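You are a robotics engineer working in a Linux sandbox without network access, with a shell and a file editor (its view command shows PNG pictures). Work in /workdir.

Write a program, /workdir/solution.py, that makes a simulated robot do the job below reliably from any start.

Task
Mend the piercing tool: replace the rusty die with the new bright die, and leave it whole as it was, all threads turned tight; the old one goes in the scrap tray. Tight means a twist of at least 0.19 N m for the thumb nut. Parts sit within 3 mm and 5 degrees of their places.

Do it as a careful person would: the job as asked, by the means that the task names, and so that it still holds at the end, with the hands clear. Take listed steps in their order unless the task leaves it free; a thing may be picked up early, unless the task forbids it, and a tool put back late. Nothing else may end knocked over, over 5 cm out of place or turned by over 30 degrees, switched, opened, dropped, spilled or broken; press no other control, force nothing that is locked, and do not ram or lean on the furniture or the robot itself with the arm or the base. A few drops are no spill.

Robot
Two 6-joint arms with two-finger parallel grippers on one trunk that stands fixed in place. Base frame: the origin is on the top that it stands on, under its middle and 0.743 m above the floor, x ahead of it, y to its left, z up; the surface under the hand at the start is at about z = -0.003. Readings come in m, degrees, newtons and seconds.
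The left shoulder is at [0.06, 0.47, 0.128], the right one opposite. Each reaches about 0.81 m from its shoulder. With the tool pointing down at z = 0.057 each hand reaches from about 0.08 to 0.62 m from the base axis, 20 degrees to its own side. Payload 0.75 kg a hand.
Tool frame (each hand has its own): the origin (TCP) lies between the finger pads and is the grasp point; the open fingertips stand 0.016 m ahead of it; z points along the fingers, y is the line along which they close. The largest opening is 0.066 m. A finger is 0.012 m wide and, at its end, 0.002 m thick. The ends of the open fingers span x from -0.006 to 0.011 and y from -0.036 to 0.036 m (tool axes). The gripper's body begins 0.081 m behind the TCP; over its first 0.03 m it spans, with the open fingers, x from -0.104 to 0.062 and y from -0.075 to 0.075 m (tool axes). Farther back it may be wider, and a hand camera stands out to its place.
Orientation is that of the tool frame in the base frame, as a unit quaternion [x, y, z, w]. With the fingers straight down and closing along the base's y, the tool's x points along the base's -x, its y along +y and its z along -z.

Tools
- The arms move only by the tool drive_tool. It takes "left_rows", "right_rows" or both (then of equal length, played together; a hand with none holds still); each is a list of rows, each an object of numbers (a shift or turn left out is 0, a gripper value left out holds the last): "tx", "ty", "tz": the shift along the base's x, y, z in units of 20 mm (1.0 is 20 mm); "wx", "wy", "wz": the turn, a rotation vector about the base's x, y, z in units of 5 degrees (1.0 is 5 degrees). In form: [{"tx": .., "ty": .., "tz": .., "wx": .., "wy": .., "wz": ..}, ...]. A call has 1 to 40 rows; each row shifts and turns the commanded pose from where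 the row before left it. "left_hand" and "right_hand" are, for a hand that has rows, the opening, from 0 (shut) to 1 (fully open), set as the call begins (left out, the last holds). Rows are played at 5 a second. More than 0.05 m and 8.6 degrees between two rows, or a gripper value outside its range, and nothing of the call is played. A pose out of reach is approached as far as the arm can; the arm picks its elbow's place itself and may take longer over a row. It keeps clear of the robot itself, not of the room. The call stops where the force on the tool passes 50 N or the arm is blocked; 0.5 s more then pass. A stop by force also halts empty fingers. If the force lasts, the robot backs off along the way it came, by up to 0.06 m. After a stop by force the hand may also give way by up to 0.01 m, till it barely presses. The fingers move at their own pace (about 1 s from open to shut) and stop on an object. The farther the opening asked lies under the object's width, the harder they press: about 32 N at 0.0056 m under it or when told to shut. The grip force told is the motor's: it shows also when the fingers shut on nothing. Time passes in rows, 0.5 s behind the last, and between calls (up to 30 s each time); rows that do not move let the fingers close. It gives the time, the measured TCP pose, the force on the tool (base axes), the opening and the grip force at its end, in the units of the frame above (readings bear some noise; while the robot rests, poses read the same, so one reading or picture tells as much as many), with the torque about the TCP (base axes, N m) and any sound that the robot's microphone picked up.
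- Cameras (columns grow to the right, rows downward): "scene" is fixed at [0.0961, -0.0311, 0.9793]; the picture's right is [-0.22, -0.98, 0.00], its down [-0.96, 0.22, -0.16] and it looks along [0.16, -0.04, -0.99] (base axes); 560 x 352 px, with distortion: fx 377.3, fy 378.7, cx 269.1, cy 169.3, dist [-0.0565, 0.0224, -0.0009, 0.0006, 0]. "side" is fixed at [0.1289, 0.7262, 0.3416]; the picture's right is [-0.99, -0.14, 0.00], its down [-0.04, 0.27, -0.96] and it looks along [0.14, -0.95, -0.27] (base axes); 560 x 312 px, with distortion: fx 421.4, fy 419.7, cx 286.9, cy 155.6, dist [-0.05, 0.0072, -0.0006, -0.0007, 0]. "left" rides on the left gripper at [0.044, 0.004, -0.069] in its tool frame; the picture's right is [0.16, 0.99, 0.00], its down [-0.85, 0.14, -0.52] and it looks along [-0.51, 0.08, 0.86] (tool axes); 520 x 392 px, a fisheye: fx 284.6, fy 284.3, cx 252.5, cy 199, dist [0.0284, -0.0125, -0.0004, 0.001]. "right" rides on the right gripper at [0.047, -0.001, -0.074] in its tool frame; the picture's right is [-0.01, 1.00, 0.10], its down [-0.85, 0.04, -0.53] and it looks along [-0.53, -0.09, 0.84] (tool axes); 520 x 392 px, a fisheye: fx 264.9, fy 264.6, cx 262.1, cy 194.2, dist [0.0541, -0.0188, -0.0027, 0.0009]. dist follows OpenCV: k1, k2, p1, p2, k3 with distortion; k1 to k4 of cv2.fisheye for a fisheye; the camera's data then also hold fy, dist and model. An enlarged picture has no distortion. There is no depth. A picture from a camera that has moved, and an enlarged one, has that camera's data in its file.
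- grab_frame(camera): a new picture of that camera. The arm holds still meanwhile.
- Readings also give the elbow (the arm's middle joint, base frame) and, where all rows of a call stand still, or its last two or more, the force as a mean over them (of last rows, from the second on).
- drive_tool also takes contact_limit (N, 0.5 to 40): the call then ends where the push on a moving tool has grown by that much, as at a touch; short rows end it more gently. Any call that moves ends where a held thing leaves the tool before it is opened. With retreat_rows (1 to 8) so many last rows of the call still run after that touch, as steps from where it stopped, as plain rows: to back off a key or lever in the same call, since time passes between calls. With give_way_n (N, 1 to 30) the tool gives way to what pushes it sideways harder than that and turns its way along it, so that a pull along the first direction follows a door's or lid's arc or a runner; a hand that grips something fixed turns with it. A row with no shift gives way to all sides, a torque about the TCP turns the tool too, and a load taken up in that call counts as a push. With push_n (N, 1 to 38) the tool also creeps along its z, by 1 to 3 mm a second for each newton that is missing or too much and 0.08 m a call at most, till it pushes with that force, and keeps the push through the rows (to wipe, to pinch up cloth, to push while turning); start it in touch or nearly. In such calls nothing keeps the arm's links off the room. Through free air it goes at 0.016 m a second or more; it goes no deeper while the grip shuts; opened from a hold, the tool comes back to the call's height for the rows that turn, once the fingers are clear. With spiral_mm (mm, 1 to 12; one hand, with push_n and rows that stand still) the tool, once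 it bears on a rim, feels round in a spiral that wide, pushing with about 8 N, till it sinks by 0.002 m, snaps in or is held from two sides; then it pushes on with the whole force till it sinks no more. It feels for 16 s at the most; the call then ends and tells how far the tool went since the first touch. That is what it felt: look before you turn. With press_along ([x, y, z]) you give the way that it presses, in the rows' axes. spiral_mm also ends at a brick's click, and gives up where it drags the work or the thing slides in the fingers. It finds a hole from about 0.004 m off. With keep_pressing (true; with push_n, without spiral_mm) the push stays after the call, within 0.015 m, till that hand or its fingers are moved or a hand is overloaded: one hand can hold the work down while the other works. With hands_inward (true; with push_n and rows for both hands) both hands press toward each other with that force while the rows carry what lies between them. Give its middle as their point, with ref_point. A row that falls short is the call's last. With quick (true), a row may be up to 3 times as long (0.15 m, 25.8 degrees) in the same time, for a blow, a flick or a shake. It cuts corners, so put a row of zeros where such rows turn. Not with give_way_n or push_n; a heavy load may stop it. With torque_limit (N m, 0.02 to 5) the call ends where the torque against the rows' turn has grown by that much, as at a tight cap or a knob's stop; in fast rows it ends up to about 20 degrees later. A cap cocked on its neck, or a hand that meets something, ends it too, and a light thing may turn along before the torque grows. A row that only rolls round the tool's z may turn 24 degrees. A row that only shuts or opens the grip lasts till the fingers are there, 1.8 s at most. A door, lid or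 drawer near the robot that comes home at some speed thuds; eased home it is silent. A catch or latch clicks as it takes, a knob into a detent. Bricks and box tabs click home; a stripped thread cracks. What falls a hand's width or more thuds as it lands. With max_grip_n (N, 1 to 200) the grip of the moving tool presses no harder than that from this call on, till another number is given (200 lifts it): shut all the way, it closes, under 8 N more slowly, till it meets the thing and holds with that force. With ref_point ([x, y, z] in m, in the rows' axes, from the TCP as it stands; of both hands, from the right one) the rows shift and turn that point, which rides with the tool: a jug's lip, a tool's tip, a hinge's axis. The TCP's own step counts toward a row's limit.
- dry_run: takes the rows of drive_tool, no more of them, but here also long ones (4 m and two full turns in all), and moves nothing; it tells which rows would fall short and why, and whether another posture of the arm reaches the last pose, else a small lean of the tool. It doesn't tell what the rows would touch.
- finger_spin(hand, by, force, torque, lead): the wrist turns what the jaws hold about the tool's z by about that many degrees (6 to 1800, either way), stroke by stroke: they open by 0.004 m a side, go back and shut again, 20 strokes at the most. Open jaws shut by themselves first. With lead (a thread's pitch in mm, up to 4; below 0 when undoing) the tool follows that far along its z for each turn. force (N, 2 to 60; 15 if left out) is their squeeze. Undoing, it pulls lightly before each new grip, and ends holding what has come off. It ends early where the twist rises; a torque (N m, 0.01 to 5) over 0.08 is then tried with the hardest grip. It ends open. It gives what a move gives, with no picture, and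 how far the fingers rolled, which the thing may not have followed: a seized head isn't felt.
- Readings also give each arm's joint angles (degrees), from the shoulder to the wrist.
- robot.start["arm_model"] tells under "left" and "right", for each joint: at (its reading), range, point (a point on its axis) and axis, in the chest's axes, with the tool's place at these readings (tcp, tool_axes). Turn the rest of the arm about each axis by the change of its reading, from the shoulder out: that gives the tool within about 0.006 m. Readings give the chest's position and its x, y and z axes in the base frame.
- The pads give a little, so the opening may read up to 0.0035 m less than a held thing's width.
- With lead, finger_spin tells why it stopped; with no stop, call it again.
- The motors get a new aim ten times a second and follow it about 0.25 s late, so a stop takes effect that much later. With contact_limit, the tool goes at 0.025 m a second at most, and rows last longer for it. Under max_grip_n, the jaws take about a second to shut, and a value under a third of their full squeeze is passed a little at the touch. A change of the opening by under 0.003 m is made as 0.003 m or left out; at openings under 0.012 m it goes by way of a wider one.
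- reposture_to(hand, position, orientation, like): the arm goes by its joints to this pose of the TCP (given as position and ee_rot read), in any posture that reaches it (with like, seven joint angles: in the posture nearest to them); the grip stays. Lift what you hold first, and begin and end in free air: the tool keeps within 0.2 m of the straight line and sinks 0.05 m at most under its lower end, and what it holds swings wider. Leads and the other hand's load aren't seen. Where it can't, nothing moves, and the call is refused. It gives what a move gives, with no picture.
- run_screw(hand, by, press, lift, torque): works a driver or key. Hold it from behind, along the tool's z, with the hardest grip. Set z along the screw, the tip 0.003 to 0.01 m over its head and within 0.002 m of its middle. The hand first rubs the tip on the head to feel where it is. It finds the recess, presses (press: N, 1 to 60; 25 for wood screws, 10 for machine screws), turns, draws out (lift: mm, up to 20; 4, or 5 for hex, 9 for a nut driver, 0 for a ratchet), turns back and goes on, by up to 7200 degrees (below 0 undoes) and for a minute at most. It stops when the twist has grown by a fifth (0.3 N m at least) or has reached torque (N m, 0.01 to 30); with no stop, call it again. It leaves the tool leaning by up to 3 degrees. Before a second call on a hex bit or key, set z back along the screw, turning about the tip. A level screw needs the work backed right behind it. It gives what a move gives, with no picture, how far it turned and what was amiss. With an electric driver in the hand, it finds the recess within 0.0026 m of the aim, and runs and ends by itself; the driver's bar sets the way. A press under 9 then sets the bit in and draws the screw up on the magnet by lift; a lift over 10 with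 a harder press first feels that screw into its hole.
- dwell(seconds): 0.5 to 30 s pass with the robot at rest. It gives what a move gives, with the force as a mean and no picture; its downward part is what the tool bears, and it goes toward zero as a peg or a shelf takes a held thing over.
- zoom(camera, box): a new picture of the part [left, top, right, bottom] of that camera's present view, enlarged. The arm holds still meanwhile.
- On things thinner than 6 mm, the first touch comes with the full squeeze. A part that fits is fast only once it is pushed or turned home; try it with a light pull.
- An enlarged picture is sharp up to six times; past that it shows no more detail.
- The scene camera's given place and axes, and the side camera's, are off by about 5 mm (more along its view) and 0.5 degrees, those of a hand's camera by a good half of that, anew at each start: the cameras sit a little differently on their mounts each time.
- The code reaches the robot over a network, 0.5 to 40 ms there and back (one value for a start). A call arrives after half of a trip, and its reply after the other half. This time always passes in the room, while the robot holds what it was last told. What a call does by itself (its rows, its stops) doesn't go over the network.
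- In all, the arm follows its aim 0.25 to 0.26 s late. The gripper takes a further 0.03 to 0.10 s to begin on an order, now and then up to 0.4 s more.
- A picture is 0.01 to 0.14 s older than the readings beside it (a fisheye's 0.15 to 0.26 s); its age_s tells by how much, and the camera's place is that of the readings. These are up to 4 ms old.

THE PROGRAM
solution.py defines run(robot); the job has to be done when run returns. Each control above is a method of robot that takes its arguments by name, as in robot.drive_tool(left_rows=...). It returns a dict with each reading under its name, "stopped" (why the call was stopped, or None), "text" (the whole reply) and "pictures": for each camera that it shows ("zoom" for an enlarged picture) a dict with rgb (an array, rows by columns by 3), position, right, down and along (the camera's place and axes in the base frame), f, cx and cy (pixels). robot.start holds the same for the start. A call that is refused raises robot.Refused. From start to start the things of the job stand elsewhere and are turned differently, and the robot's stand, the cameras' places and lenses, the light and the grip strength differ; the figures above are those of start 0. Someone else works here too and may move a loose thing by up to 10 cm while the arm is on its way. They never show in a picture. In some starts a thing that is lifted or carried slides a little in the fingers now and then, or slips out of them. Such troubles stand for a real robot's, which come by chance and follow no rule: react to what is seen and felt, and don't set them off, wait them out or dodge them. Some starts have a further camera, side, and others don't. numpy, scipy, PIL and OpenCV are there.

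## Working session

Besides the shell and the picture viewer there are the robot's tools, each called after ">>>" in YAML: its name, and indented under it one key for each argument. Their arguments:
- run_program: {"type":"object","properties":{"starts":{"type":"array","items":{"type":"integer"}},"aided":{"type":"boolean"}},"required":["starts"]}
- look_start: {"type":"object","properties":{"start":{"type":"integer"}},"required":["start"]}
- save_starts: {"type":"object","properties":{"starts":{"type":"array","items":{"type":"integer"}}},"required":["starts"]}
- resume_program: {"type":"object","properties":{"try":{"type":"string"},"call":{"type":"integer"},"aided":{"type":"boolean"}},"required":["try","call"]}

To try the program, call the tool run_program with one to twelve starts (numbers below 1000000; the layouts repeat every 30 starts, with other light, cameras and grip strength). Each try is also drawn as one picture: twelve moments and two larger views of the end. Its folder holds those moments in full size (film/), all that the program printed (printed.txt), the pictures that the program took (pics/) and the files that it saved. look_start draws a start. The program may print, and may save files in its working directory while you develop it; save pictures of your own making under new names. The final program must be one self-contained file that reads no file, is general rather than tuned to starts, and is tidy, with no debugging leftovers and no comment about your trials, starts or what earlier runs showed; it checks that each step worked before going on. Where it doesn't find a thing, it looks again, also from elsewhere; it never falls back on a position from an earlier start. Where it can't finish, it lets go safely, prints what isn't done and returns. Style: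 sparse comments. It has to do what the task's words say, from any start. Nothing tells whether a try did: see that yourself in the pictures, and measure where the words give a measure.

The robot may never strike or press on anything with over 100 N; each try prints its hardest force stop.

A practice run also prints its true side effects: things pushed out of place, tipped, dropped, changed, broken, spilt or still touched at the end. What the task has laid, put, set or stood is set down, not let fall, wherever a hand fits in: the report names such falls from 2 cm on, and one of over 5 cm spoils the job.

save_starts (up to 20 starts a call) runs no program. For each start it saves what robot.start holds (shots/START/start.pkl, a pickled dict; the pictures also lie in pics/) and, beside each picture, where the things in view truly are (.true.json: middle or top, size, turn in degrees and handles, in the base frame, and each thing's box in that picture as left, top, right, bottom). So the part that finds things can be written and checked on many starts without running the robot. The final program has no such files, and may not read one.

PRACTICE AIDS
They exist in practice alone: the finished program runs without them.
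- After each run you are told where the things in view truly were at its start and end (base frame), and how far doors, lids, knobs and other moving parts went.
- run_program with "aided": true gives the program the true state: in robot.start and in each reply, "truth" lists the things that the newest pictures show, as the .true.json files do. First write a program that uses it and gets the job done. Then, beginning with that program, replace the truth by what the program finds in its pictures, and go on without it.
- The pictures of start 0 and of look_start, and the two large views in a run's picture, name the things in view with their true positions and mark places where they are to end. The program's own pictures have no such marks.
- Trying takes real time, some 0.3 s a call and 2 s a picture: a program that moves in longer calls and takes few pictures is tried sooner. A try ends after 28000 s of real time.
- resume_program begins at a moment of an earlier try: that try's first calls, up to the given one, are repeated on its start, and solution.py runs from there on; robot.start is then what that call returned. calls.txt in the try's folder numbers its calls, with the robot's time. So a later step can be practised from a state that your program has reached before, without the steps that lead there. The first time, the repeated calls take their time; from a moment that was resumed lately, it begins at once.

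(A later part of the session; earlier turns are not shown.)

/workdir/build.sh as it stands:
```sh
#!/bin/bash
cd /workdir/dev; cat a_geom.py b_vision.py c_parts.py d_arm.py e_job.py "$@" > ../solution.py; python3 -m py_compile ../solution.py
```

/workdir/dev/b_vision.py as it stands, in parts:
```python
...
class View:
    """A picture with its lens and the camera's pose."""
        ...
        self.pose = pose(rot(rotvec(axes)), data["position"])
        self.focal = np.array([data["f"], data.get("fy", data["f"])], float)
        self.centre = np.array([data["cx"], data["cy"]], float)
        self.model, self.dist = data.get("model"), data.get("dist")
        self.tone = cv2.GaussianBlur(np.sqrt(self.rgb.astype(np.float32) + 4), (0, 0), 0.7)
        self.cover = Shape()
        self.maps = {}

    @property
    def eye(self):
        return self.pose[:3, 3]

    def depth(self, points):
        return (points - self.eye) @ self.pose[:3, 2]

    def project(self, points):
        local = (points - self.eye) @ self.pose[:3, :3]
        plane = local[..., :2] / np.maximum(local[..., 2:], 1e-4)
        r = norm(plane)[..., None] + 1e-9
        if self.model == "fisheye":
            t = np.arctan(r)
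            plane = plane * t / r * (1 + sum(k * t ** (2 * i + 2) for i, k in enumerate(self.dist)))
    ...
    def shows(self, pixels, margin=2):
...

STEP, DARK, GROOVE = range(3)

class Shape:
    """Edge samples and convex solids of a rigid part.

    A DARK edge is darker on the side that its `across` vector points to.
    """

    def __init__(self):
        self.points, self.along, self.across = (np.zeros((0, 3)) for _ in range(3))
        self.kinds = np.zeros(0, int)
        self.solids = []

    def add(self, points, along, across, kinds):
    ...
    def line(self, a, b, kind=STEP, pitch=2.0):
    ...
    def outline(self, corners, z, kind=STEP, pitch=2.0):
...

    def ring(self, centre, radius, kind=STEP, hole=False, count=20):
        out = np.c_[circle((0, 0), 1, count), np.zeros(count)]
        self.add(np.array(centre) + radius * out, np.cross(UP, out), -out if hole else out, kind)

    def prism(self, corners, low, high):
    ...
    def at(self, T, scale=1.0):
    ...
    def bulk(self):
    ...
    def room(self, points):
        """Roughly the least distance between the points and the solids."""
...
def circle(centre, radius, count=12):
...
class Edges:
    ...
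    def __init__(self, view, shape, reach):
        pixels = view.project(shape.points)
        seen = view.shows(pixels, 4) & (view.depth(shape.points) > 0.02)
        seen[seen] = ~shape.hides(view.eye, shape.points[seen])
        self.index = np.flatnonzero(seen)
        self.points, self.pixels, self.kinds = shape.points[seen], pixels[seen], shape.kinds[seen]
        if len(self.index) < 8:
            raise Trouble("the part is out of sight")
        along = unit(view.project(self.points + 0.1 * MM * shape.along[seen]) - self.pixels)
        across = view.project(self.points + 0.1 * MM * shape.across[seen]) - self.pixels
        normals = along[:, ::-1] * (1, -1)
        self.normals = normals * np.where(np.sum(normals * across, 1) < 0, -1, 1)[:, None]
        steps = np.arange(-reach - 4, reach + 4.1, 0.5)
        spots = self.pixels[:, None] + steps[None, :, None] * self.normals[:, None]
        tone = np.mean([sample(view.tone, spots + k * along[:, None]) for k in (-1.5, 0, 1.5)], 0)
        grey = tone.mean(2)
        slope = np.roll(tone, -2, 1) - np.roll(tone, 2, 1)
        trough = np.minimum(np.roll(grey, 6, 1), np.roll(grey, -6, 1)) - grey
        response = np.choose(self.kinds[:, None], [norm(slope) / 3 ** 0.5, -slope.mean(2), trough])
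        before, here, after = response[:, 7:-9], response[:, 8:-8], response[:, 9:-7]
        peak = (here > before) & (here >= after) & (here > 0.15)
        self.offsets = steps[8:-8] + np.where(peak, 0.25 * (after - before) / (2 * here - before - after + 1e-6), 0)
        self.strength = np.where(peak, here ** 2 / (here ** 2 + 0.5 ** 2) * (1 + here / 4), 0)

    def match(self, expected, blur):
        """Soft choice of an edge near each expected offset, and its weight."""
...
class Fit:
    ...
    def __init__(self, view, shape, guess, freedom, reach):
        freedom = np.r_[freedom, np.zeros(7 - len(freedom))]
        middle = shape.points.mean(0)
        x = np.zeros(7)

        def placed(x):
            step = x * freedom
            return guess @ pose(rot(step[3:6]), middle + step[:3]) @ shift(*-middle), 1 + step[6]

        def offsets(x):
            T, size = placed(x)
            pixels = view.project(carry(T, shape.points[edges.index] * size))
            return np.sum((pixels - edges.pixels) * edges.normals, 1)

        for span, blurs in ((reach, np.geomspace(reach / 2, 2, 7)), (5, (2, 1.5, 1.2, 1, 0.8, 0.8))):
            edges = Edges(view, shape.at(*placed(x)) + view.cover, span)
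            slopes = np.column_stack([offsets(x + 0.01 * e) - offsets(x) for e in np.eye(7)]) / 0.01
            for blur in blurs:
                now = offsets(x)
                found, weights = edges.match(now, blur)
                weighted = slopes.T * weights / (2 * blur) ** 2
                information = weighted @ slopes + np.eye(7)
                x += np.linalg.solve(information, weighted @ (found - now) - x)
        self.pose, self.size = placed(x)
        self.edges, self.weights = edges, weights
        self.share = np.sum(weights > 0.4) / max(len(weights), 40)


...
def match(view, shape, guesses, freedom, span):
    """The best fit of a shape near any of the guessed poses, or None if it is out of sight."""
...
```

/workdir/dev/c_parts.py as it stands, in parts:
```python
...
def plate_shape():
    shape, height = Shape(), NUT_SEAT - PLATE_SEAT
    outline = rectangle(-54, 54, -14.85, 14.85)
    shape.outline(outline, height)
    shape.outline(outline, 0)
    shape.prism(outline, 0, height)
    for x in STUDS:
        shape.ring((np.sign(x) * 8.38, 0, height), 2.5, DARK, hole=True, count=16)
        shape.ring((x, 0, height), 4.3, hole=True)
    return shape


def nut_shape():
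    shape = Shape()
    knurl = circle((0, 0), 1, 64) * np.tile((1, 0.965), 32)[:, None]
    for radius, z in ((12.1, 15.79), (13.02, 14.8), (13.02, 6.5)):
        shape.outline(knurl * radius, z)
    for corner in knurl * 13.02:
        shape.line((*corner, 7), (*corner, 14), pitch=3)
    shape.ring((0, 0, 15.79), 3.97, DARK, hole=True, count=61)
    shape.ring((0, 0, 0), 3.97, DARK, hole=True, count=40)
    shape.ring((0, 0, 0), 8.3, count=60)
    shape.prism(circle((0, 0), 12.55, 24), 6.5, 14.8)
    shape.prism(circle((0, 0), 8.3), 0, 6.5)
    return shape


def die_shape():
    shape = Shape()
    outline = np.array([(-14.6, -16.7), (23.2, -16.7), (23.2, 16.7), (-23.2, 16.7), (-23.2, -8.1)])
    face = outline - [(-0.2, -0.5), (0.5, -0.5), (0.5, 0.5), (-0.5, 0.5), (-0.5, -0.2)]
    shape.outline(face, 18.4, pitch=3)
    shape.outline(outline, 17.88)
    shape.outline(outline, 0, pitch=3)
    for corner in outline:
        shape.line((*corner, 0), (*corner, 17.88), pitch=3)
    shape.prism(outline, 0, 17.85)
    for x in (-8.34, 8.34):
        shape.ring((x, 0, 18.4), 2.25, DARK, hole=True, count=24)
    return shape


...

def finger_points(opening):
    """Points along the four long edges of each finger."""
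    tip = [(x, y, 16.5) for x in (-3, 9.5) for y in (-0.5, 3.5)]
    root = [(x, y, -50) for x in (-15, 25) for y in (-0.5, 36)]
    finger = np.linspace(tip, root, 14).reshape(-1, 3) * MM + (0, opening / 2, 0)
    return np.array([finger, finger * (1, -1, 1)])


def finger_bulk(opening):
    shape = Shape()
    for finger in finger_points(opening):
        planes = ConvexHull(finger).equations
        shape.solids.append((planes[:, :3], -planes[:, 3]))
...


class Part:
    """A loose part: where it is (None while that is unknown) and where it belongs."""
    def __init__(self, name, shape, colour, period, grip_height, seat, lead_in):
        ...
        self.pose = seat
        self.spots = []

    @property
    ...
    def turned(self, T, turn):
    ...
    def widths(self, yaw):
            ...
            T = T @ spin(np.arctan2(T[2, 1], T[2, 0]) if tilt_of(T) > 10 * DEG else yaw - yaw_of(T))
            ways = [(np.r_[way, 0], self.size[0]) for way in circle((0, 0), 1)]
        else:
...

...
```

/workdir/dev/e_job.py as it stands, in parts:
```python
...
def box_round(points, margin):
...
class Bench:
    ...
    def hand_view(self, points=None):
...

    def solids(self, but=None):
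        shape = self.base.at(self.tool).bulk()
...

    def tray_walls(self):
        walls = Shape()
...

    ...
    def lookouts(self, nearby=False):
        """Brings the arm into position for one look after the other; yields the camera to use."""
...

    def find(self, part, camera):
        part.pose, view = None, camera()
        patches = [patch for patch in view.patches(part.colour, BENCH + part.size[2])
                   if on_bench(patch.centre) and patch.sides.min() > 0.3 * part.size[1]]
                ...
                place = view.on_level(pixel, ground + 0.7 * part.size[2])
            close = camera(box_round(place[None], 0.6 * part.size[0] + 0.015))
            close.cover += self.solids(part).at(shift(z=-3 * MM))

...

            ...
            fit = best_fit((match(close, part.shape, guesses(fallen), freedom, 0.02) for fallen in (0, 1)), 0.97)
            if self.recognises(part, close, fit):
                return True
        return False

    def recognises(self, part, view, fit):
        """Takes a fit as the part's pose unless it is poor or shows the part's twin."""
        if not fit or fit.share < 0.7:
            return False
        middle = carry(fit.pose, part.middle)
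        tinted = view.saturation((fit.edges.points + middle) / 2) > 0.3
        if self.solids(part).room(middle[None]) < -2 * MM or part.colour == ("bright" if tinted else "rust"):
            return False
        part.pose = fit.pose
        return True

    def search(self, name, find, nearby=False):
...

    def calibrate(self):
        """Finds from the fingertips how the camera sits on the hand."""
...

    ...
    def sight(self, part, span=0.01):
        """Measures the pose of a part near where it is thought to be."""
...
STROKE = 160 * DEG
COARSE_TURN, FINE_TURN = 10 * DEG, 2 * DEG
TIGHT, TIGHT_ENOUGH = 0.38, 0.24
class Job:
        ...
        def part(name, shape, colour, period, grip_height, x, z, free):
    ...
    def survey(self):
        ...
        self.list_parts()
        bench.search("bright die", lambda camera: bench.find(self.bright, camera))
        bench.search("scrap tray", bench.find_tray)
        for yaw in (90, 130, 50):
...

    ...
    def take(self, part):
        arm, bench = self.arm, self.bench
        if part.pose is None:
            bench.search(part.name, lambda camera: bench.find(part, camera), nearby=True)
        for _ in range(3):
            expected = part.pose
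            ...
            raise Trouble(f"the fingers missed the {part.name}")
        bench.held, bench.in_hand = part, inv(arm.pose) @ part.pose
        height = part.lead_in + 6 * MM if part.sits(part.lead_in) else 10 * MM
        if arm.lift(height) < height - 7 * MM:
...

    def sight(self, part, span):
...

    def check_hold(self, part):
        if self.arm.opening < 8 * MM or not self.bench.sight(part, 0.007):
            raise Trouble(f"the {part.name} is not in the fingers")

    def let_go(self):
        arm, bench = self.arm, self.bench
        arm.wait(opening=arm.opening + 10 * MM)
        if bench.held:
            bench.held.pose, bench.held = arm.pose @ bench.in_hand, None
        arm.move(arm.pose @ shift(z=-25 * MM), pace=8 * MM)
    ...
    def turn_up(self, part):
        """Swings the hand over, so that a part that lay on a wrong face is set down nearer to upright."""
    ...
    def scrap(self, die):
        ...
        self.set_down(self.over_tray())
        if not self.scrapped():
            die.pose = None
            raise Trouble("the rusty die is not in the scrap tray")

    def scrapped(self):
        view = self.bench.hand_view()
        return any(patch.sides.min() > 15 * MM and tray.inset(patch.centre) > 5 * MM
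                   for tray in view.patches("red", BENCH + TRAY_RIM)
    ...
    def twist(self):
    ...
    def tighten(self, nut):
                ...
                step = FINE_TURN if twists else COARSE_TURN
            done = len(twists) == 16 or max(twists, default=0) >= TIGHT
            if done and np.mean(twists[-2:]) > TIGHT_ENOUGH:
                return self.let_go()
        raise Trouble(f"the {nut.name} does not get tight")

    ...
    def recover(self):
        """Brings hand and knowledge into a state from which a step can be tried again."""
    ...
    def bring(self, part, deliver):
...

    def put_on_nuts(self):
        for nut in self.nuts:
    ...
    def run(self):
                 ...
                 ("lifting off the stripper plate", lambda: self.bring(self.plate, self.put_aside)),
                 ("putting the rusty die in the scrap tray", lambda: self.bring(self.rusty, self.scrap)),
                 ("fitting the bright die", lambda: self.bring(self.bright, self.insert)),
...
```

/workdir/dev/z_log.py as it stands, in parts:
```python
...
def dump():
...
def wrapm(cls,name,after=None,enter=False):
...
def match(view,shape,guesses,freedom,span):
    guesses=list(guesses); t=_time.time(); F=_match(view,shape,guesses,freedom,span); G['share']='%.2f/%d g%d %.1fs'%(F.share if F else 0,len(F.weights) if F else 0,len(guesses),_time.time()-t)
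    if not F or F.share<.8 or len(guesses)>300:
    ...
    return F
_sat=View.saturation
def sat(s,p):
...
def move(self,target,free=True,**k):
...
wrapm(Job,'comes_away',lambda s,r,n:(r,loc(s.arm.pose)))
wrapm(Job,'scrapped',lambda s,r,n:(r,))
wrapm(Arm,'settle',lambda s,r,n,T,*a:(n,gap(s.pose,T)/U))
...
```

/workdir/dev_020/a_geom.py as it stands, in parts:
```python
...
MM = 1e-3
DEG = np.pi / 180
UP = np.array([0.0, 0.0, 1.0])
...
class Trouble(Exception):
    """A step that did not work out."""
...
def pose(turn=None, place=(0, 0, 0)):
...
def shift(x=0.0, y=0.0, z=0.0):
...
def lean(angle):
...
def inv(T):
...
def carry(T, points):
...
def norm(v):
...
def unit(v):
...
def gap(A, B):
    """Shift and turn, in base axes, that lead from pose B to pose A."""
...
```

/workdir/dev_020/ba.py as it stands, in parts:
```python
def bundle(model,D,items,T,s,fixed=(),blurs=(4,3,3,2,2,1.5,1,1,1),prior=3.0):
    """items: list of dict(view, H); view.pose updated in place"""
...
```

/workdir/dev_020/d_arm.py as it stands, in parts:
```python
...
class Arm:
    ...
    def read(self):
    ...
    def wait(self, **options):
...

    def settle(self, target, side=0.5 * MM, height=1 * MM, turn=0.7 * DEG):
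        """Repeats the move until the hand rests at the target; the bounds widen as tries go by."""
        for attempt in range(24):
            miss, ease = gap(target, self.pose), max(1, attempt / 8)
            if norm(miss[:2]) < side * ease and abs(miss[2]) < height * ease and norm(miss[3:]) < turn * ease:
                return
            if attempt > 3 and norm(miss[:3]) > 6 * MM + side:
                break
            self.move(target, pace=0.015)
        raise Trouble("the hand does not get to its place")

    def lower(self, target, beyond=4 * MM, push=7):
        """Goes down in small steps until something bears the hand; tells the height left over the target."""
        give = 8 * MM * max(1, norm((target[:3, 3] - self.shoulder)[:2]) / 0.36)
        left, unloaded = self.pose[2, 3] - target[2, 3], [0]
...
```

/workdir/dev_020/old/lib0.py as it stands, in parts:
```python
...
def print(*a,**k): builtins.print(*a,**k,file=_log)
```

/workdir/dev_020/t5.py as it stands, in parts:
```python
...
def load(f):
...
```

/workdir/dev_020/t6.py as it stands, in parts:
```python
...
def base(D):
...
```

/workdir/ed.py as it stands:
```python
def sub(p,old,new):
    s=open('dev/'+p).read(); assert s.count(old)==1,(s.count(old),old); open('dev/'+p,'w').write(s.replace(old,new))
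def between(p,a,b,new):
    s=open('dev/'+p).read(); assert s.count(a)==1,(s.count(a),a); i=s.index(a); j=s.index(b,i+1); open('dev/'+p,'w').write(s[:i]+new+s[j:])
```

View /workdir/m1.png

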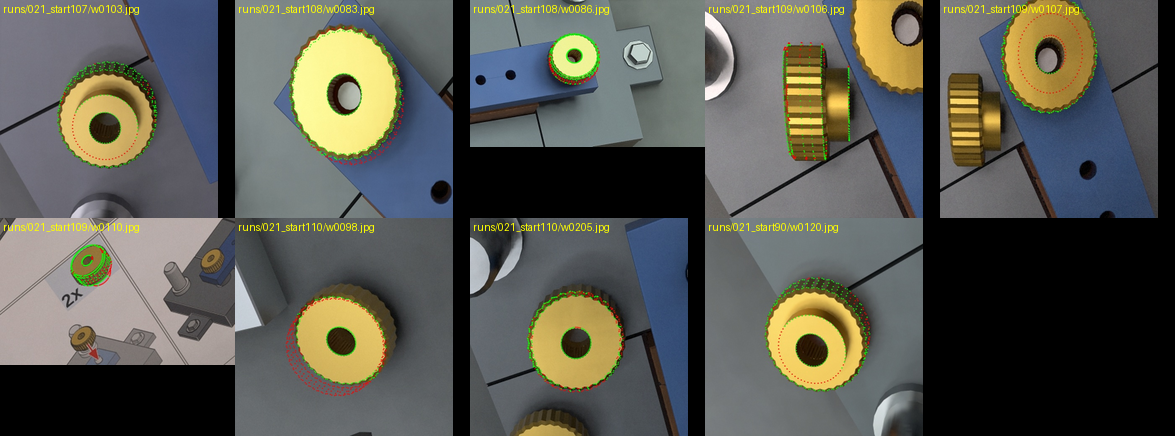

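```bash
cd /workdir && cat dev/ba.py; cat > dev/w.py <<'E'
import json,glob,re,pickle,sys,time
for f in ('a_geom','b_vision','c_parts','d_arm','e_job','ba'): exec(open(f'dev/{f}.py').read())
np.set_printoptions(precision=2,suppress=True,linewidth=200)
def S(d): s=Shape(); s.__dict__=dict(d); return s
def W(run,n):
    d=pickle.load(open(f'runs/{run}/w{n:04d}.pkl','rb')); v=View.__new__(View); v.__dict__=dict(d['view']); v.cover=S(v.cover)
    v.tone=cv2.GaussianBlur(np.sqrt(v.rgb.astype(np.float32)+4),(0,0),0.7)
    st=pickle.load(open(sorted(glob.glob(f'runs/{run}/st/*.pkl'))[0],'rb'))
    return v,S(d['shape']),d['guesses'],d['freedom'],d['span'],st['bench']
def draw(v,F,k=1):
    im=cv2.resize((255*(v.rgb/255.)**.8).astype(np.uint8),None,fx=k,fy=k,interpolation=cv2.INTER_CUBIC)
    if F:
        for p,w in zip(F.edges.pixels,F.weights): cv2.circle(im,tuple(np.round(((p+.5)*k-.5)*16).astype(int).tolist()),16,(0,255,0) if w>.4 else (255,0,0),-1,cv2.LINE_AA,4)
    return im
def crop(v,F,side=400):
    lo,hi=F.edges.pixels.min(0),F.edges.pixels.max(0); r=(hi-lo).max()*.62; k=side/2/r; im=draw(v,F,k); c=(lo+hi)/2*k
    return cv2.getRectSubPix(im,(side,side),tuple(map(float,c)))
def sheet(ims,cols,out='m1.png'):
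    ims=ims+[ims[0]*0]*(-len(ims)%cols); cv2.imwrite(out,np.vstack([np.hstack(ims[i:i+cols]) for i in range(0,len(ims),cols)])[...,::-1])
def desc(F,b):
    L=inv(b['tool'])@F.pose; k=F.edges.kinds==DARK
    return '%.2f dark %.2f/%d %s tilt %.0f'%(F.share,(F.weights[k]>.4).mean() if k.any() else -1,k.sum(),np.round(L[:3,3]/b['unit'],1),np.arccos(L[2,2])/DEG)
E
cat > dev/t14.py <<'E'
exec(open('dev/w.py').read())
ims=[];items=[]
for run,n in (('109',106),('101',109),('101',124),('101',134),('101',153),('107',103),('90',120),('90',149)):
    v,s,g,fr,sp,b=W('021_start'+run,n); p=Part('n',s,'brass',11.25*DEG,0,None,0)
    if len(g)<300: g=[p.turned(shift(z=.005)@T,lean(np.pi)) for T in g[:5]]
    F=match(v,s,g,fr,sp); print(run,n,desc(F,b)); ims.append(crop(v,F,420)); items.append((run,n,F.pose))
pickle.dump(items,open('dev/nutviews.pkl','wb'))
sheet([ims[i] for i in (0,1,4)],3)
E
python3 dev/t14.py
```

```text
def bundle(model,D,items,T,s,fixed=(),blurs=(4,3,3,2,2,1.5,1,1,1),prior=3.0):
    """items: list of dict(view, H); view.pose updated in place"""
    D=dict(D); keys=[k for k in D if k not in fixed]; D0=dict(D)
    for blur in blurs:
        M=model(D).at(T,s*MM); dM=[(model({**D,k:D[k]+1e-5}).at(T,s*MM).points-M.points)/1e-5 for k in keys]
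        A=np.eye(len(keys))/prior**2; g=-np.array([D[k]-D0[k] for k in keys])/prior**2; keep=[]
        for it in items:
            v=it['view']; E=Edges(v,M+v.cover,10); f,w=E.match(np.zeros(len(E.index)),blur)
            def dp(dP): return np.sum((v.project(E.points+dP*1e-2)-E.pixels)*E.normals,1)/1e-2
            c=it['H'][:3,3]
            Jd=np.column_stack([dp(d[E.index]) for d in dM])
            Jp=np.column_stack([dp(e*MM) for e in np.eye(3)]+[dp(np.cross(e*DEG,E.points-c)) for e in np.eye(3)])
            P=np.linalg.inv((Jp.T*w)@Jp+np.eye(6)*.01); X=(Jd.T*w)@Jp
            A+=(Jd.T*w)@Jd-X@P@X.T; g+=(Jd.T*w)@f-X@P@((Jp.T*w)@f); keep.append((it,P,X,(Jp.T*w)@f)); it['share']=np.mean(w>.4); it['rms']=np.sqrt(np.sum(w*f*f)/w.sum())
        dx=np.linalg.solve(A,g)
        for k,d in zip(keys,dx): D[k]+=d
        for it,P,X,gp in keep:
            x=P@(gp-X.T@dx)*([MM]*3+[DEG]*3); C=inv(moved(it['H'],x)@inv(it['H']))
            it['H']=C@it['H']; it['view'].pose=C@it['view'].pose; it['view'].cover=it['view'].cover.at(C)
    return D
class Chain:
    def __init__(s,start,side='right'):
        m=start['arm_model'][side]; s.use=[0,1,3,4,5,6]; c=np.array(start['chest position'])
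        s.q0=np.array(m['at'])[s.use]*DEG; s.pts=np.array(m['point'])[s.use]+c; s.ax=unit(np.array(m['axis'])[s.use])
        s.T0=pose(rot(rotvec(np.array(m['tool_axes']).T)),np.array(m['tcp'])+c)
    def fk(s,q):
        T=np.eye(4); ax=[];pt=[]
        for a,p,d in zip(s.ax,s.pts,q-s.q0):
            ax.append(T[:3,:3]@a); pt.append(carry(T,p)); R=rot(a*d); T=T@pose(R,p-R@p)
        T=T@s.T0; ax=np.array(ax)
        return T,np.vstack([np.cross(ax,T[:3,3]-np.array(pt)).T,ax.T])
    def ik(s,T,q):
        q=q.copy()
        for i in range(8):
            F,J=s.fk(q); q+=np.linalg.solve(J,gap(T,F))
        return q
109 106 0.66 dark 0.32/75 [33.7 19.2 36.9] tilt 90
101 109 0.80 dark 1.00/40 [-44.4 152.6  16.4] tilt 180
101 124 0.74 dark 1.00/40 [-43.3 155.6  16. ] tilt 180
101 134 0.79 dark 1.00/40 [-43.3 156.4  15.9] tilt 179
101 153 0.82 dark 1.00/40 [-36.7 153.6  23. ] tilt 179
107 103 0.81 dark 1.00/40 [-31.4  33.1  39. ] tilt 180
90 120 0.76 dark 1.00/40 [-29.3  59.3  38.4] tilt 180
90 149 0.82 dark 1.00/40 [-36.2  57.7  44.5] tilt 179
```

View /workdir/m1.png

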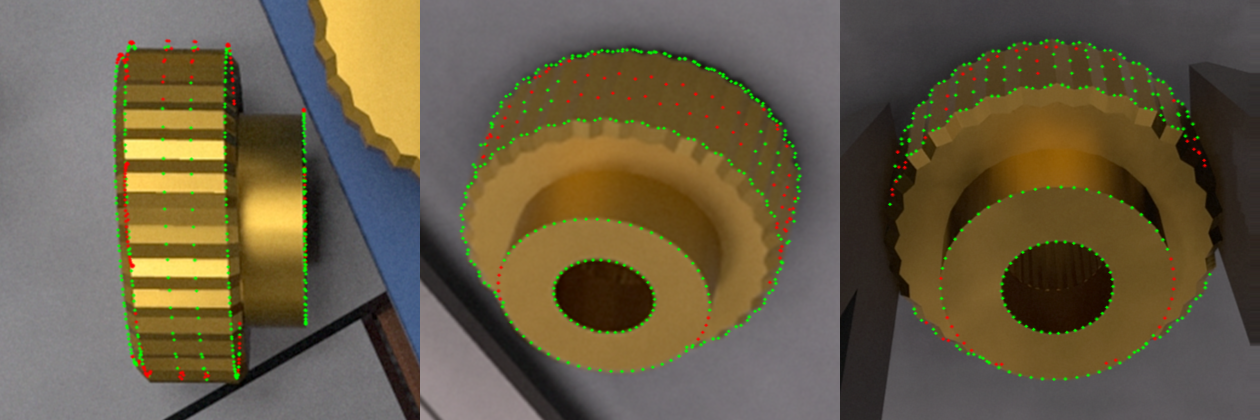

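```bash
cd /workdir && awk '$1>=86 && $1<=250' runs/021_start110/log.txt | grep -vE "roll|weak|locate|shut|comes_away" | cut -c1-175 | head -48; python3 mont.py m1.png 4 0.5 $(ls runs/021_start110/z/02[0-4]*.jpg | head -8)
```

```text
  86   102   !! TROUBLE made: let fall left thumb nut [-19.5  27.8 107.7] yaw -33.3 tilt 177.2
  89   105   !! TROUBLE in put_aside left thumb nut : test | hand [-19.4  28.7 108. ] yaw -32.8 tilt 176.8 w 0.0
  89   105  > recover 
  92   108  > take left thumb nut
  98   114   find left thumb nut True 0.38/459 g565 16.3s sat 0.63 [-20.  108.4  -0.7] yaw 98.9 tilt 0.1
  99   114   choose left thumb nut [-20.  108.5  19.4] yaw -150.0 tilt 179.9 open 39
 102   125   sight left thumb nut True 0.92/455 g5 0.5s sat 0.68 [-19.1 107.1  -0.6] yaw 99.2 tilt 0.7
 104   127   settle  2 [-0.82 -0.91 -0.25 -0.47  0.11  0.27]
 106   128   sight left thumb nut True 0.87/449 g5 0.3s sat 0.74 [-19.9 106.7  -0.2] yaw 110.5 tilt 0.5
 108   130   settle  2 [ 0.3   0.41  0.19  0.1  -0.25  0.01]
 112   133   lift  7.0 of 10.0 [-0.7  0.2 -2.9]
 112   133  > put_aside left thumb nut
 114   134   sight left thumb nut True 0.95/376 g5 0.2s sat 0.74 [-18.5 104.3   6.3] yaw 121.3 tilt 0.7 in hand [-1.07 -0.05 19.82] [0.31 0.57]
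 115   134   choose left thumb nut [ 0.9 52.1 41.7] yaw 180.0 tilt 179.4 open 35
 120   138   sight left thumb nut True 0.89/377 g5 0.2s sat 0.83 [-1.2 50.3 76.9] yaw 91.6 tilt 0.7 in hand [-1.16 -0.04 19.88] [0.45 0.49]
 121   140   settle  1 [ 0.42 -1.03  0.84  0.03 -0.33 -0.14]
 122   140   settle  1 [-0.78  0.77  0.34  0.21  0.15 -0.15]
 125   143   lower  3 [ 0.12 -0.83  0.94 -0.44  0.02  0.02] [-1.4 -3.2 10.5]
 127   146   let_go  
 129   147   sight left thumb nut True 0.92/447 g5 0.2s sat 0.74 [ 1.1 52.6 23.3] yaw 102.5 tilt 0.1
 129   147  > unscrew right thumb nut
 134   154   sight right thumb nut True 0.91/447 g5 0.2s sat 0.65 [39.9  0.1 47.2] yaw 0.1 tilt 0.1
 136   156   settle  2 [-0.56 -0.51 -0.19 -0.18  0.13 -0.26]
 139   157   sight right thumb nut True 0.90/448 g5 0.3s sat 0.65 [39.8  0.  47.2] yaw 11.2 tilt 0.1
 140   158   settle  1 [ 0.59  0.05 -0.3   0.08 -0.1  -0.16]
 149   171   sight right thumb nut True 0.88/444 g5 0.2s sat 0.67 [39.7 -0.3 48.5] yaw 15.8 tilt 0.1
 151   173   settle  2 [-0.01  0.65  0.48  0.16 -0.02 -0.07]
 160   186   sight right thumb nut True 0.89/445 g5 0.3s sat 0.68 [39.5 -0.4 49.6] yaw 20.7 tilt 0.1
 162   188   settle  2 [ 0.09 -0.05  0.09  0.08  0.06 -0.14]
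 171   201   sight right thumb nut True 0.89/445 g5 0.2s sat 0.67 [39.8 -0.2 50.4] yaw 24.9 tilt 0.2
 172   202   settle  1 [ 0.49 -0.05  0.02  0.   -0.02  0.43]
 181   216   sight right thumb nut True 0.89/445 g5 0.2s sat 0.68 [39.8 -0.3 51.6] yaw 28.3 tilt 0.2
 182   217   settle  1 [ 0.39 -0.15  0.45  0.16 -0.02 -0.14]
 188   225   lift  2.9 of 5.0 [-0.3  0.  -3.8]
 188   225  > put_aside right thumb nut
 190   226   sight right thumb nut True 0.93/363 g5 0.1s sat 0.74 [40.8  0.5 61.2] yaw -11.8 tilt 0.5 in hand [ 0.54  0.02 21.72] [-0.15 -0.31]
 191   226   choose right thumb nut [32.5 47.9 43.5] yaw 180.0 tilt 179.7 open 35
 193   228   !! TROUBLE made: let fall right thumb nut [ 36.4  26.3 106.8] yaw -36.0 tilt 160.0
 196   231   !! TROUBLE in put_aside right thumb nut : test | hand [ 36.8  26.8 107.4] yaw -36.1 tilt 159.6 w 0.0
 196   231  > recover 
 199   234  > take right thumb nut
 205   241   find right thumb nut True 0.66/474 g565 7.9s sat 0.64 [31.6 35.3 23.1] yaw 99.7 tilt 0.2
 206   241   choose right thumb nut [31.5 35.2 43.1] yaw 90.0 tilt 179.8 open 39
 210   252   sight right thumb nut True 0.92/450 g5 0.2s sat 0.67 [31.3 34.4 22.9] yaw 100.0 tilt 0.1
 211   254   settle  1 [ 0.35  0.01 -0.28  0.03  0.11 -0.14]
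 213   254   sight right thumb nut True 0.87/447 g5 0.2s sat 0.68 [31.4 34.1 23. ] yaw 111.3 tilt 0.2
 220   259   !! FORCE [-19.0, 1.0, 22.0]
 221   260   !! FORCE [-21.8, -3.1, 21.7]
```

View /workdir/m1.png

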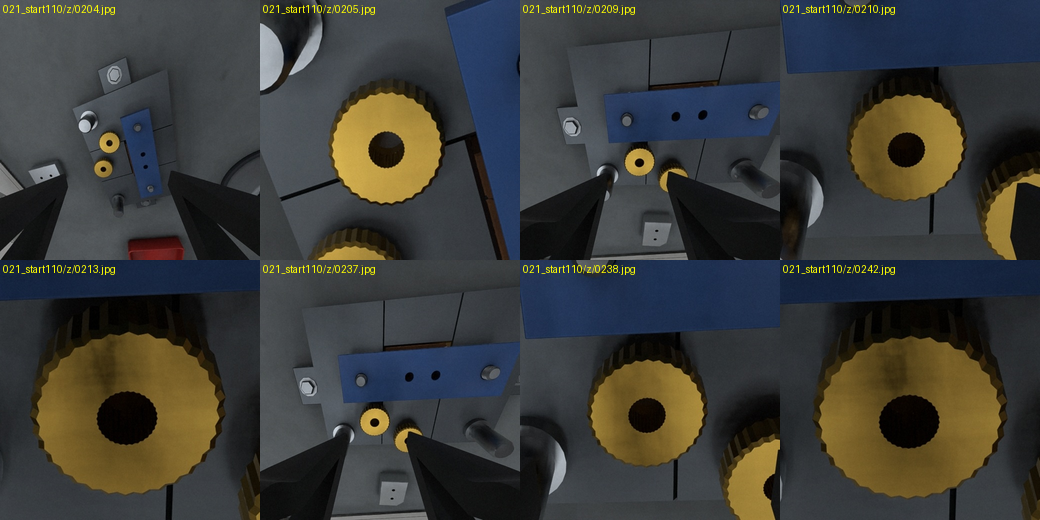

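```bash
cd /workdir && cat > /tmp/e1.py <<'E'
exec(open('/workdir/ed.py').read())
B,C,D,E='b_vision.py','c_parts.py','d_arm.py','e_job.py'
sub(B,"STEP, DARK, GROOVE = range(3)","STEP, DARK, HOLE, GROOVE = range(4)")
sub(B,"A DARK edge is darker on the side that its `across` vector points to.","A DARK edge is darker, a HOLE's rim brighter, on the side that its `across` vector points to.")
sub(B,"def ring(self, centre, radius, kind=STEP, hole=False, count=20):","def ring(self, centre, radius, kind=STEP, count=20):")
sub(B,"np.cross(UP, out), -out if hole else out, kind)","np.cross(UP, out), out, kind)")
sub(B,"""        pixels = view.project(shape.points)
        seen = view.shows(pixels, 4) & (view.depth(shape.points) > 0.02)
""","""        pixels = view.project(shape.points)
        sideways = np.cross(unit(shape.points - view.eye), shape.along)
        facing = np.where(shape.kinds == HOLE, abs(np.sum(sideways * shape.across, 1)), norm(sideways))
        seen = view.shows(pixels, 4) & (view.depth(shape.points) > 0.02) & (facing > 0.2)
""")
sub(B,"[norm(slope) / 3 ** 0.5, -slope.mean(2), trough]","[norm(slope) / 3 ** 0.5, -slope.mean(2), slope.mean(2), trough]")
sub(B,"""        self.share = np.sum(weights > 0.4) / max(len(weights), 40)
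""","""        met, holes = weights > 0.4, edges.kinds == HOLE
        self.holes = (met[holes].sum() + 4) / (holes.sum() + 4)
        self.share = met.sum() / max(len(met), 40) * min(1.0, 0.4 + 0.8 * self.holes)
""")
sub(C,"2.5, DARK, hole=True, count=16)","2.5, HOLE, 16)")
sub(C,"4.3, hole=True)","4.3)")
sub(C,"3.97, DARK, hole=True, count=61)","3.97, HOLE, 61)")
sub(C,"3.97, DARK, hole=True, count=40)","3.97, HOLE, 61)")
sub(C,"2.25, DARK, hole=True, count=24)","2.25, HOLE, 24)")
E
python3 /tmp/e1.py
sed -i 's/k=F.edges.kinds==DARK/k=F.edges.kinds==HOLE/' dev/w.py
cat > dev/t15.py <<'E'
exec(open('dev/w.py').read())
def nut(D):
    shape = Shape()
    knurl = circle((0, 0), 1, 64) * np.tile((1, 0.965), 32)[:, None]
    for radius, z in ((12.1, 15.79), (13.02, 14.8), (13.02, D['z1']),(D['r0'],D['z0'])):
        shape.outline(knurl * radius, z)
    for corner in knurl * 13.02:
        shape.line((*corner, 7), (*corner, 14), pitch=3)
    shape.ring((0, 0, 15.79), 3.97, HOLE,61)
    shape.ring((0, 0, D['b']), D['rb'], HOLE,61)
    shape.ring((0, 0, D['b']), D['rc'], count=60)
    shape.prism(circle((0, 0), 12.55, 24), 6.5, 14.8)
    shape.prism(circle((0, 0), 8.0,24), .3, 6.5)
    return shape
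for run,n,T in pickle.load(open('dev/nutviews.pkl','rb')):
    v,s,g,fr,sp,b=W('021_start'+run,n)
    it=[dict(view=v,H=T)]
    D=bundle(nut,dict(z1=6.5,r0=12.1,z0=5.5,b=0,rb=3.97,rc=8.3),it,T,b['unit']/MM,blurs=(3,3,2,2,1.5,1.5,1,1,1,.8,.8),prior=.3)
    print(run,n,{k:round(float(x),2) for k,x in D.items()},it[0]['share'].round(2))
E
python3 dev/t15.py
```

```text
109 106 {'z1': 6.44, 'r0': 12.13, 'z0': 5.46, 'b': -0.11, 'rb': 3.97, 'rc': 8.22} 0.85
101 109 {'z1': 6.43, 'r0': 12.11, 'z0': 5.42, 'b': -0.1, 'rb': 3.94, 'rc': 8.35} 0.8
101 124 {'z1': 6.54, 'r0': 12.12, 'z0': 5.53, 'b': -0.04, 'rb': 3.96, 'rc': 8.36} 0.82
101 134 {'z1': 6.47, 'r0': 12.08, 'z0': 5.48, 'b': -0.09, 'rb': 4.0, 'rc': 8.35} 0.79
101 153 {'z1': 6.5, 'r0': 12.09, 'z0': 5.5, 'b': -0.02, 'rb': 4.0, 'rc': 8.35} 0.81
107 103 {'z1': 6.53, 'r0': 12.13, 'z0': 5.52, 'b': 0.01, 'rb': 3.96, 'rc': 8.36} 0.86
90 120 {'z1': 6.47, 'r0': 12.13, 'z0': 5.43, 'b': -0.11, 'rb': 3.96, 'rc': 8.37} 0.82
90 149 {'z1': 6.47, 'r0': 12.07, 'z0': 5.5, 'b': -0.05, 'rb': 3.99, 'rc': 8.33} 0.82
```

```bash
cd /workdir && cat > /tmp/e2.py <<'E'
exec(open('/workdir/ed.py').read())
B,C,D,E='b_vision.py','c_parts.py','d_arm.py','e_job.py'
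sub(C,"(13.02, 14.8), (13.02, 6.5)):","(13.02, 14.8), (13.02, 6.5), (12.1, 5.5)):")
sub(C,"shape.ring((0, 0, 0), 8.3, count=60)","shape.ring((0, 0, 0), 8.35, count=60)")
sub(C,"12.55, 24), 6.5, 14.8)","12.55, 24), 5.5, 14.8)")
sub(C,"circle((0, 0), 8.3), 0, 6.5)","circle((0, 0), 8.35, 24), 0, 6.5)")
between(C,"def finger_points","def finger_bulk",'''def finger_points(opening):
    """Points along the edges and faces of each finger."""
    tip = list(product((-3, 3, 9.5), (-0.5, 1.5, 3.5), [16.5]))
    root = list(product((-15, 5, 25), (-0.5, 18, 36), [-50]))
    finger = np.linspace(tip, root, 16).reshape(-1, 3) * MM + (0, opening / 2, 0)
    return np.array([finger, finger * (1, -1, 1)])


''')
sub(C,"planes = ConvexHull(finger).equations","planes = np.unique(ConvexHull(finger).equations.round(7), axis=0)")
sub(C,"        self.spots = []\n","        self.spots, self.leads = [], []\n")
sub(C,'''    @property
    def upright(self):''','''    @property
    def place(self):
        return carry(self.pose, self.middle)

    @property
    def upright(self):''')
sub(C,"for way in circle((0, 0), 1)]","for way in circle((0, 0), 1, 24)]")
between(E,"    def solids(self","    def tray_walls",'''    def others(self, but):
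        return [part for part in self.parts if part not in (but, self.held) and part.pose is not None]

    def solids(self, but=None):
        return sum((part.shape.bulk().at(part.pose) for part in self.others(but)), self.base.bulk().at(self.tool))

''')
sub(E,"""            close = camera(box_round(place[None]""","""            if sum(norm((place - lead)[:2]) < 15 * MM for lead in part.leads) > 1:
                continue
            close = camera(box_round(place[None]""")
sub(E,"""            if self.recognises(part, close, fit):
                return True""","""            if self.recognises(part, close, fit):
                part.leads.append(place)
                return True""")
sub(E,"""    def find(self, part, camera):
""","""    def find(self, part, camera):
        \"\"\"Looks for a part by its colour and shape, passing over leads that have twice come to nothing.\"\"\"
""")
sub(E,"""        if self.solids(part).room(middle[None]) < -2 * MM or part.colour == ("bright" if tinted else "rust"):
            return False
""","""        taken = any(norm(middle - twin.place) < part.size[2] for twin in self.others(part) if twin.period == part.period)
        if taken or part.colour == ("bright" if tinted else "rust"):
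            return False
""")
sub(E,'''    def calibrate(self):''','''    def look_for(self, part, nearby=True):
        try:
            self.search(part.name, lambda camera: self.find(part, camera), nearby)
        except Trouble:
            part.leads.clear()
            raise

    def calibrate(self):''')
sub(E,"""        bench.search("bright die", lambda camera: bench.find(self.bright, camera))
""","""        bench.look_for(self.bright, nearby=False)
""")
sub(E,"""            bench.search(part.name, lambda camera: bench.find(part, camera), nearby=True)
""","""            bench.look_for(part)
""")
sub(E,"""        bench.held, bench.in_hand = part, inv(arm.pose) @ part.pose
""","""        bench.held, bench.in_hand, part.leads = part, inv(arm.pose) @ part.pose, []
""")
sub(E,"""        if part.pose is None:
            bench.look_for(part)""","""        if part.pose is None or (self.setbacks and part.leads):
            bench.look_for(part)""")
between(E,"    def check_hold","    def let_go",'''    def check_hold(self, part):
        if self.arm.opening < 8 * MM:
            raise Trouble(f"the {part.name} is not in the fingers")
        if not self.bench.sight(part, 0.007):
            if self.setbacks % 3 == 2:
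                self.turn_up(part)
            raise Trouble(f"the {part.name} cannot be made out in the fingers")

''')
sub(E,"""        if not self.scrapped():
""","""        if not self.scrapped(bench.hand_view):
""")
sub(E,"""    def scrapped(self):
        view = self.bench.hand_view()
""","""    def scrapped(self, camera):
        view = camera()
""")
sub(E,'''    def put_on_nuts(self):''','''    def discard_rusty_die(self):
        try:
            self.bring(self.rusty, self.scrap)
        except Trouble:
            self.recover()
            if self.bench.held or not any(map(self.scrapped, self.bench.lookouts())):
                raise

    def put_on_nuts(self):''')
sub(E,"lambda: self.bring(self.rusty, self.scrap)),","self.discard_rusty_die),")
sub(E,"COARSE_TURN, FINE_TURN = 10 * DEG, 2 * DEG","COARSE_TURN, FINE_TURN = 7 * DEG, 2 * DEG")
sub(E,"""            done = len(twists) == 16 or max(twists, default=0) >= TIGHT
            if done and np.mean(twists[-2:]) > TIGHT_ENOUGH:
                return self.let_go()
""","""            if len(twists) == 16 or max(twists, default=0) >= TIGHT:
                arm.wait()
                if min(twists[-1], self.twist()) > TIGHT_ENOUGH:
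                    return self.let_go()
""")
between(D,"    def settle","    def lower",'''    def settle(self, target, side=0.5 * MM, height=1 * MM, turn=0.7 * DEG):
        """Repeats the move until the hand rests at the target; the bounds widen as tries go by."""
        sag = self.sag.copy()
        for attempt in range(24):
            miss, ease = gap(target, self.pose), max(1, attempt / 8)
            if norm(miss[:2]) < side * ease and abs(miss[2]) < height * ease and norm(miss[3:]) < turn * ease:
                return
            if attempt > 2 and (norm(miss[:3]) > 6 * MM + side or self.upthrust > 18):
                break
            self.move(target, pace=0.015)
        self.sag = sag
        raise Trouble("the hand does not get to its place")

''')
sub('z_log.py',"G['share']='%.2f/%d g%d %.1fs'%(F.share if F else 0,len(F.weights) if F else 0,len(guesses),_time.time()-t)","G['share']='%.2f/%d h%.2f g%d %.1fs'%(F.share if F else 0,len(F.weights) if F else 0,F.holes if F else 0,len(guesses),_time.time()-t)")
sub('z_log.py',"_sat=View.saturation","""_best=best_fit
def best_fit(*a):
    F=_best(*a)
    if F: G['share']='%.2f/%d h%.2f '%(F.share,len(F.weights),F.holes)+G['share'].split(' ',2)[2]
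    return F
_sat=View.saturation""")
sub('z_log.py',"wrapm(Job,'scrapped',lambda s,r,n:(r,))","wrapm(Job,'scrapped',lambda s,r,n,*a:(r,))")
E
python3 /tmp/e2.py && cat > dev/t16.py <<'E'
exec(open('dev/w.py').read())
from multiprocessing import Pool
def one(a):
    run,n=a
    v,s,g,fr,sp,b=W('021_start'+run,n); s=nut_shape().at(np.eye(4),b['unit']); p=Part('n',s,'brass',11.25*DEG,0,None,0)
    A=match(v,s,g,fr,sp); B=match(v,s,[p.turned(T,lean(np.pi)) for T in g[:5]],fr,sp)
    return ' '.join(map(str,(run,n,len(g),desc(A,b),'| flipped guesses',desc(B,b))))
with Pool(4) as P: print('\n'.join(P.map(one,(('109',106),('101',109),('101',115),('101',124),('101',128),('101',134),('101',153),('107',103),('90',120),('90',149),('110',98),('110',205),('109',110),('108',83)))))
E
nproc; OMP_NUM_THREADS=1 python3 dev/t16.py
```

```text
2
109 106 565 0.86 dark -1.00/0 [33.5 19.4 36.5] tilt 90 | flipped guesses 0.16 dark 0.11/61 [37.1 23.5 25.7] tilt 7
101 109 565 0.82 dark 1.00/61 [-44.4 152.7  16.3] tilt 180 | flipped guesses 0.33 dark 1.00/61 [-45.2 154.7  -1.1] tilt 2
101 115 20 0.93 dark 1.00/61 [-38.3 161.6  18.1] tilt 177 | flipped guesses 0.82 dark 0.59/61 [-38.  162.5  -3.1] tilt 3
101 124 565 0.82 dark 1.00/61 [-43.3 155.6  16.2] tilt 180 | flipped guesses 0.44 dark 0.16/61 [-43.3 155.7  -5.1] tilt 0
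101 128 20 0.49 dark 0.20/61 [-43.5 157.3  -5.5] tilt 1 | flipped guesses 0.93 dark 1.00/61 [-43.5 157.   15.8] tilt 179
101 134 20 0.41 dark 0.18/61 [-43.4 156.7  -5.5] tilt 1 | flipped guesses 0.79 dark 1.00/61 [-43.3 156.4  15.8] tilt 179
101 153 140 0.41 dark 0.20/61 [-36.4 153.6   1.5] tilt 1 | flipped guesses 0.71 dark 1.00/61 [-36.7 153.5  22.8] tilt 179
107 103 565 0.87 dark 1.00/61 [-31.4  33.1  39.1] tilt 180 | flipped guesses 0.49 dark 0.20/61 [-31.3  33.1  17.8] tilt 0
90 120 565 0.83 dark 1.00/61 [-29.3  59.2  38.6] tilt 180 | flipped guesses 0.49 dark 0.25/61 [-29.2  59.2  17.3] tilt 0
90 149 140 0.38 dark 0.13/61 [-36.6  57.8  23. ] tilt 1 | flipped guesses 0.90 dark 1.00/61 [-36.3  57.7  44.4] tilt 179
110 98 565 0.32 dark 0.07/61 [-20.  108.5  20.6] tilt 180 | flipped guesses 0.87 dark 1.00/61 [-20.  108.4  -0.7] tilt 0
110 205 565 0.70 dark 0.93/61 [28.3 37.8 21.8] tilt 14 | flipped guesses 0.91 dark 1.00/61 [31.6 35.3 23.1] tilt 0
109 110 565 0.78 dark 0.75/61 [  2.4 263.9   2.8] tilt 28 | flipped guesses 0.44 dark 0.39/61 [ -1.3 269.3   0.1] tilt 9
108 83 565 0.74 dark 1.00/61 [41.7  1.3 48.8] tilt 6 | flipped guesses 0.96 dark 1.00/61 [41.1 -0.1 49.5] tilt 0
```

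```bash
cd /workdir && python3 - <<'E'
exec(open('/workdir/ed.py').read())
sub('e_job.py',"if not fit or fit.share < 0.7:\n            return False","if not fit or fit.share < (0.7 if fit.pose[2, 2] > 0 else 0.62):\n            return False")
E
./build.sh z_log.py z_drop.py
```

```text
(no output)
```

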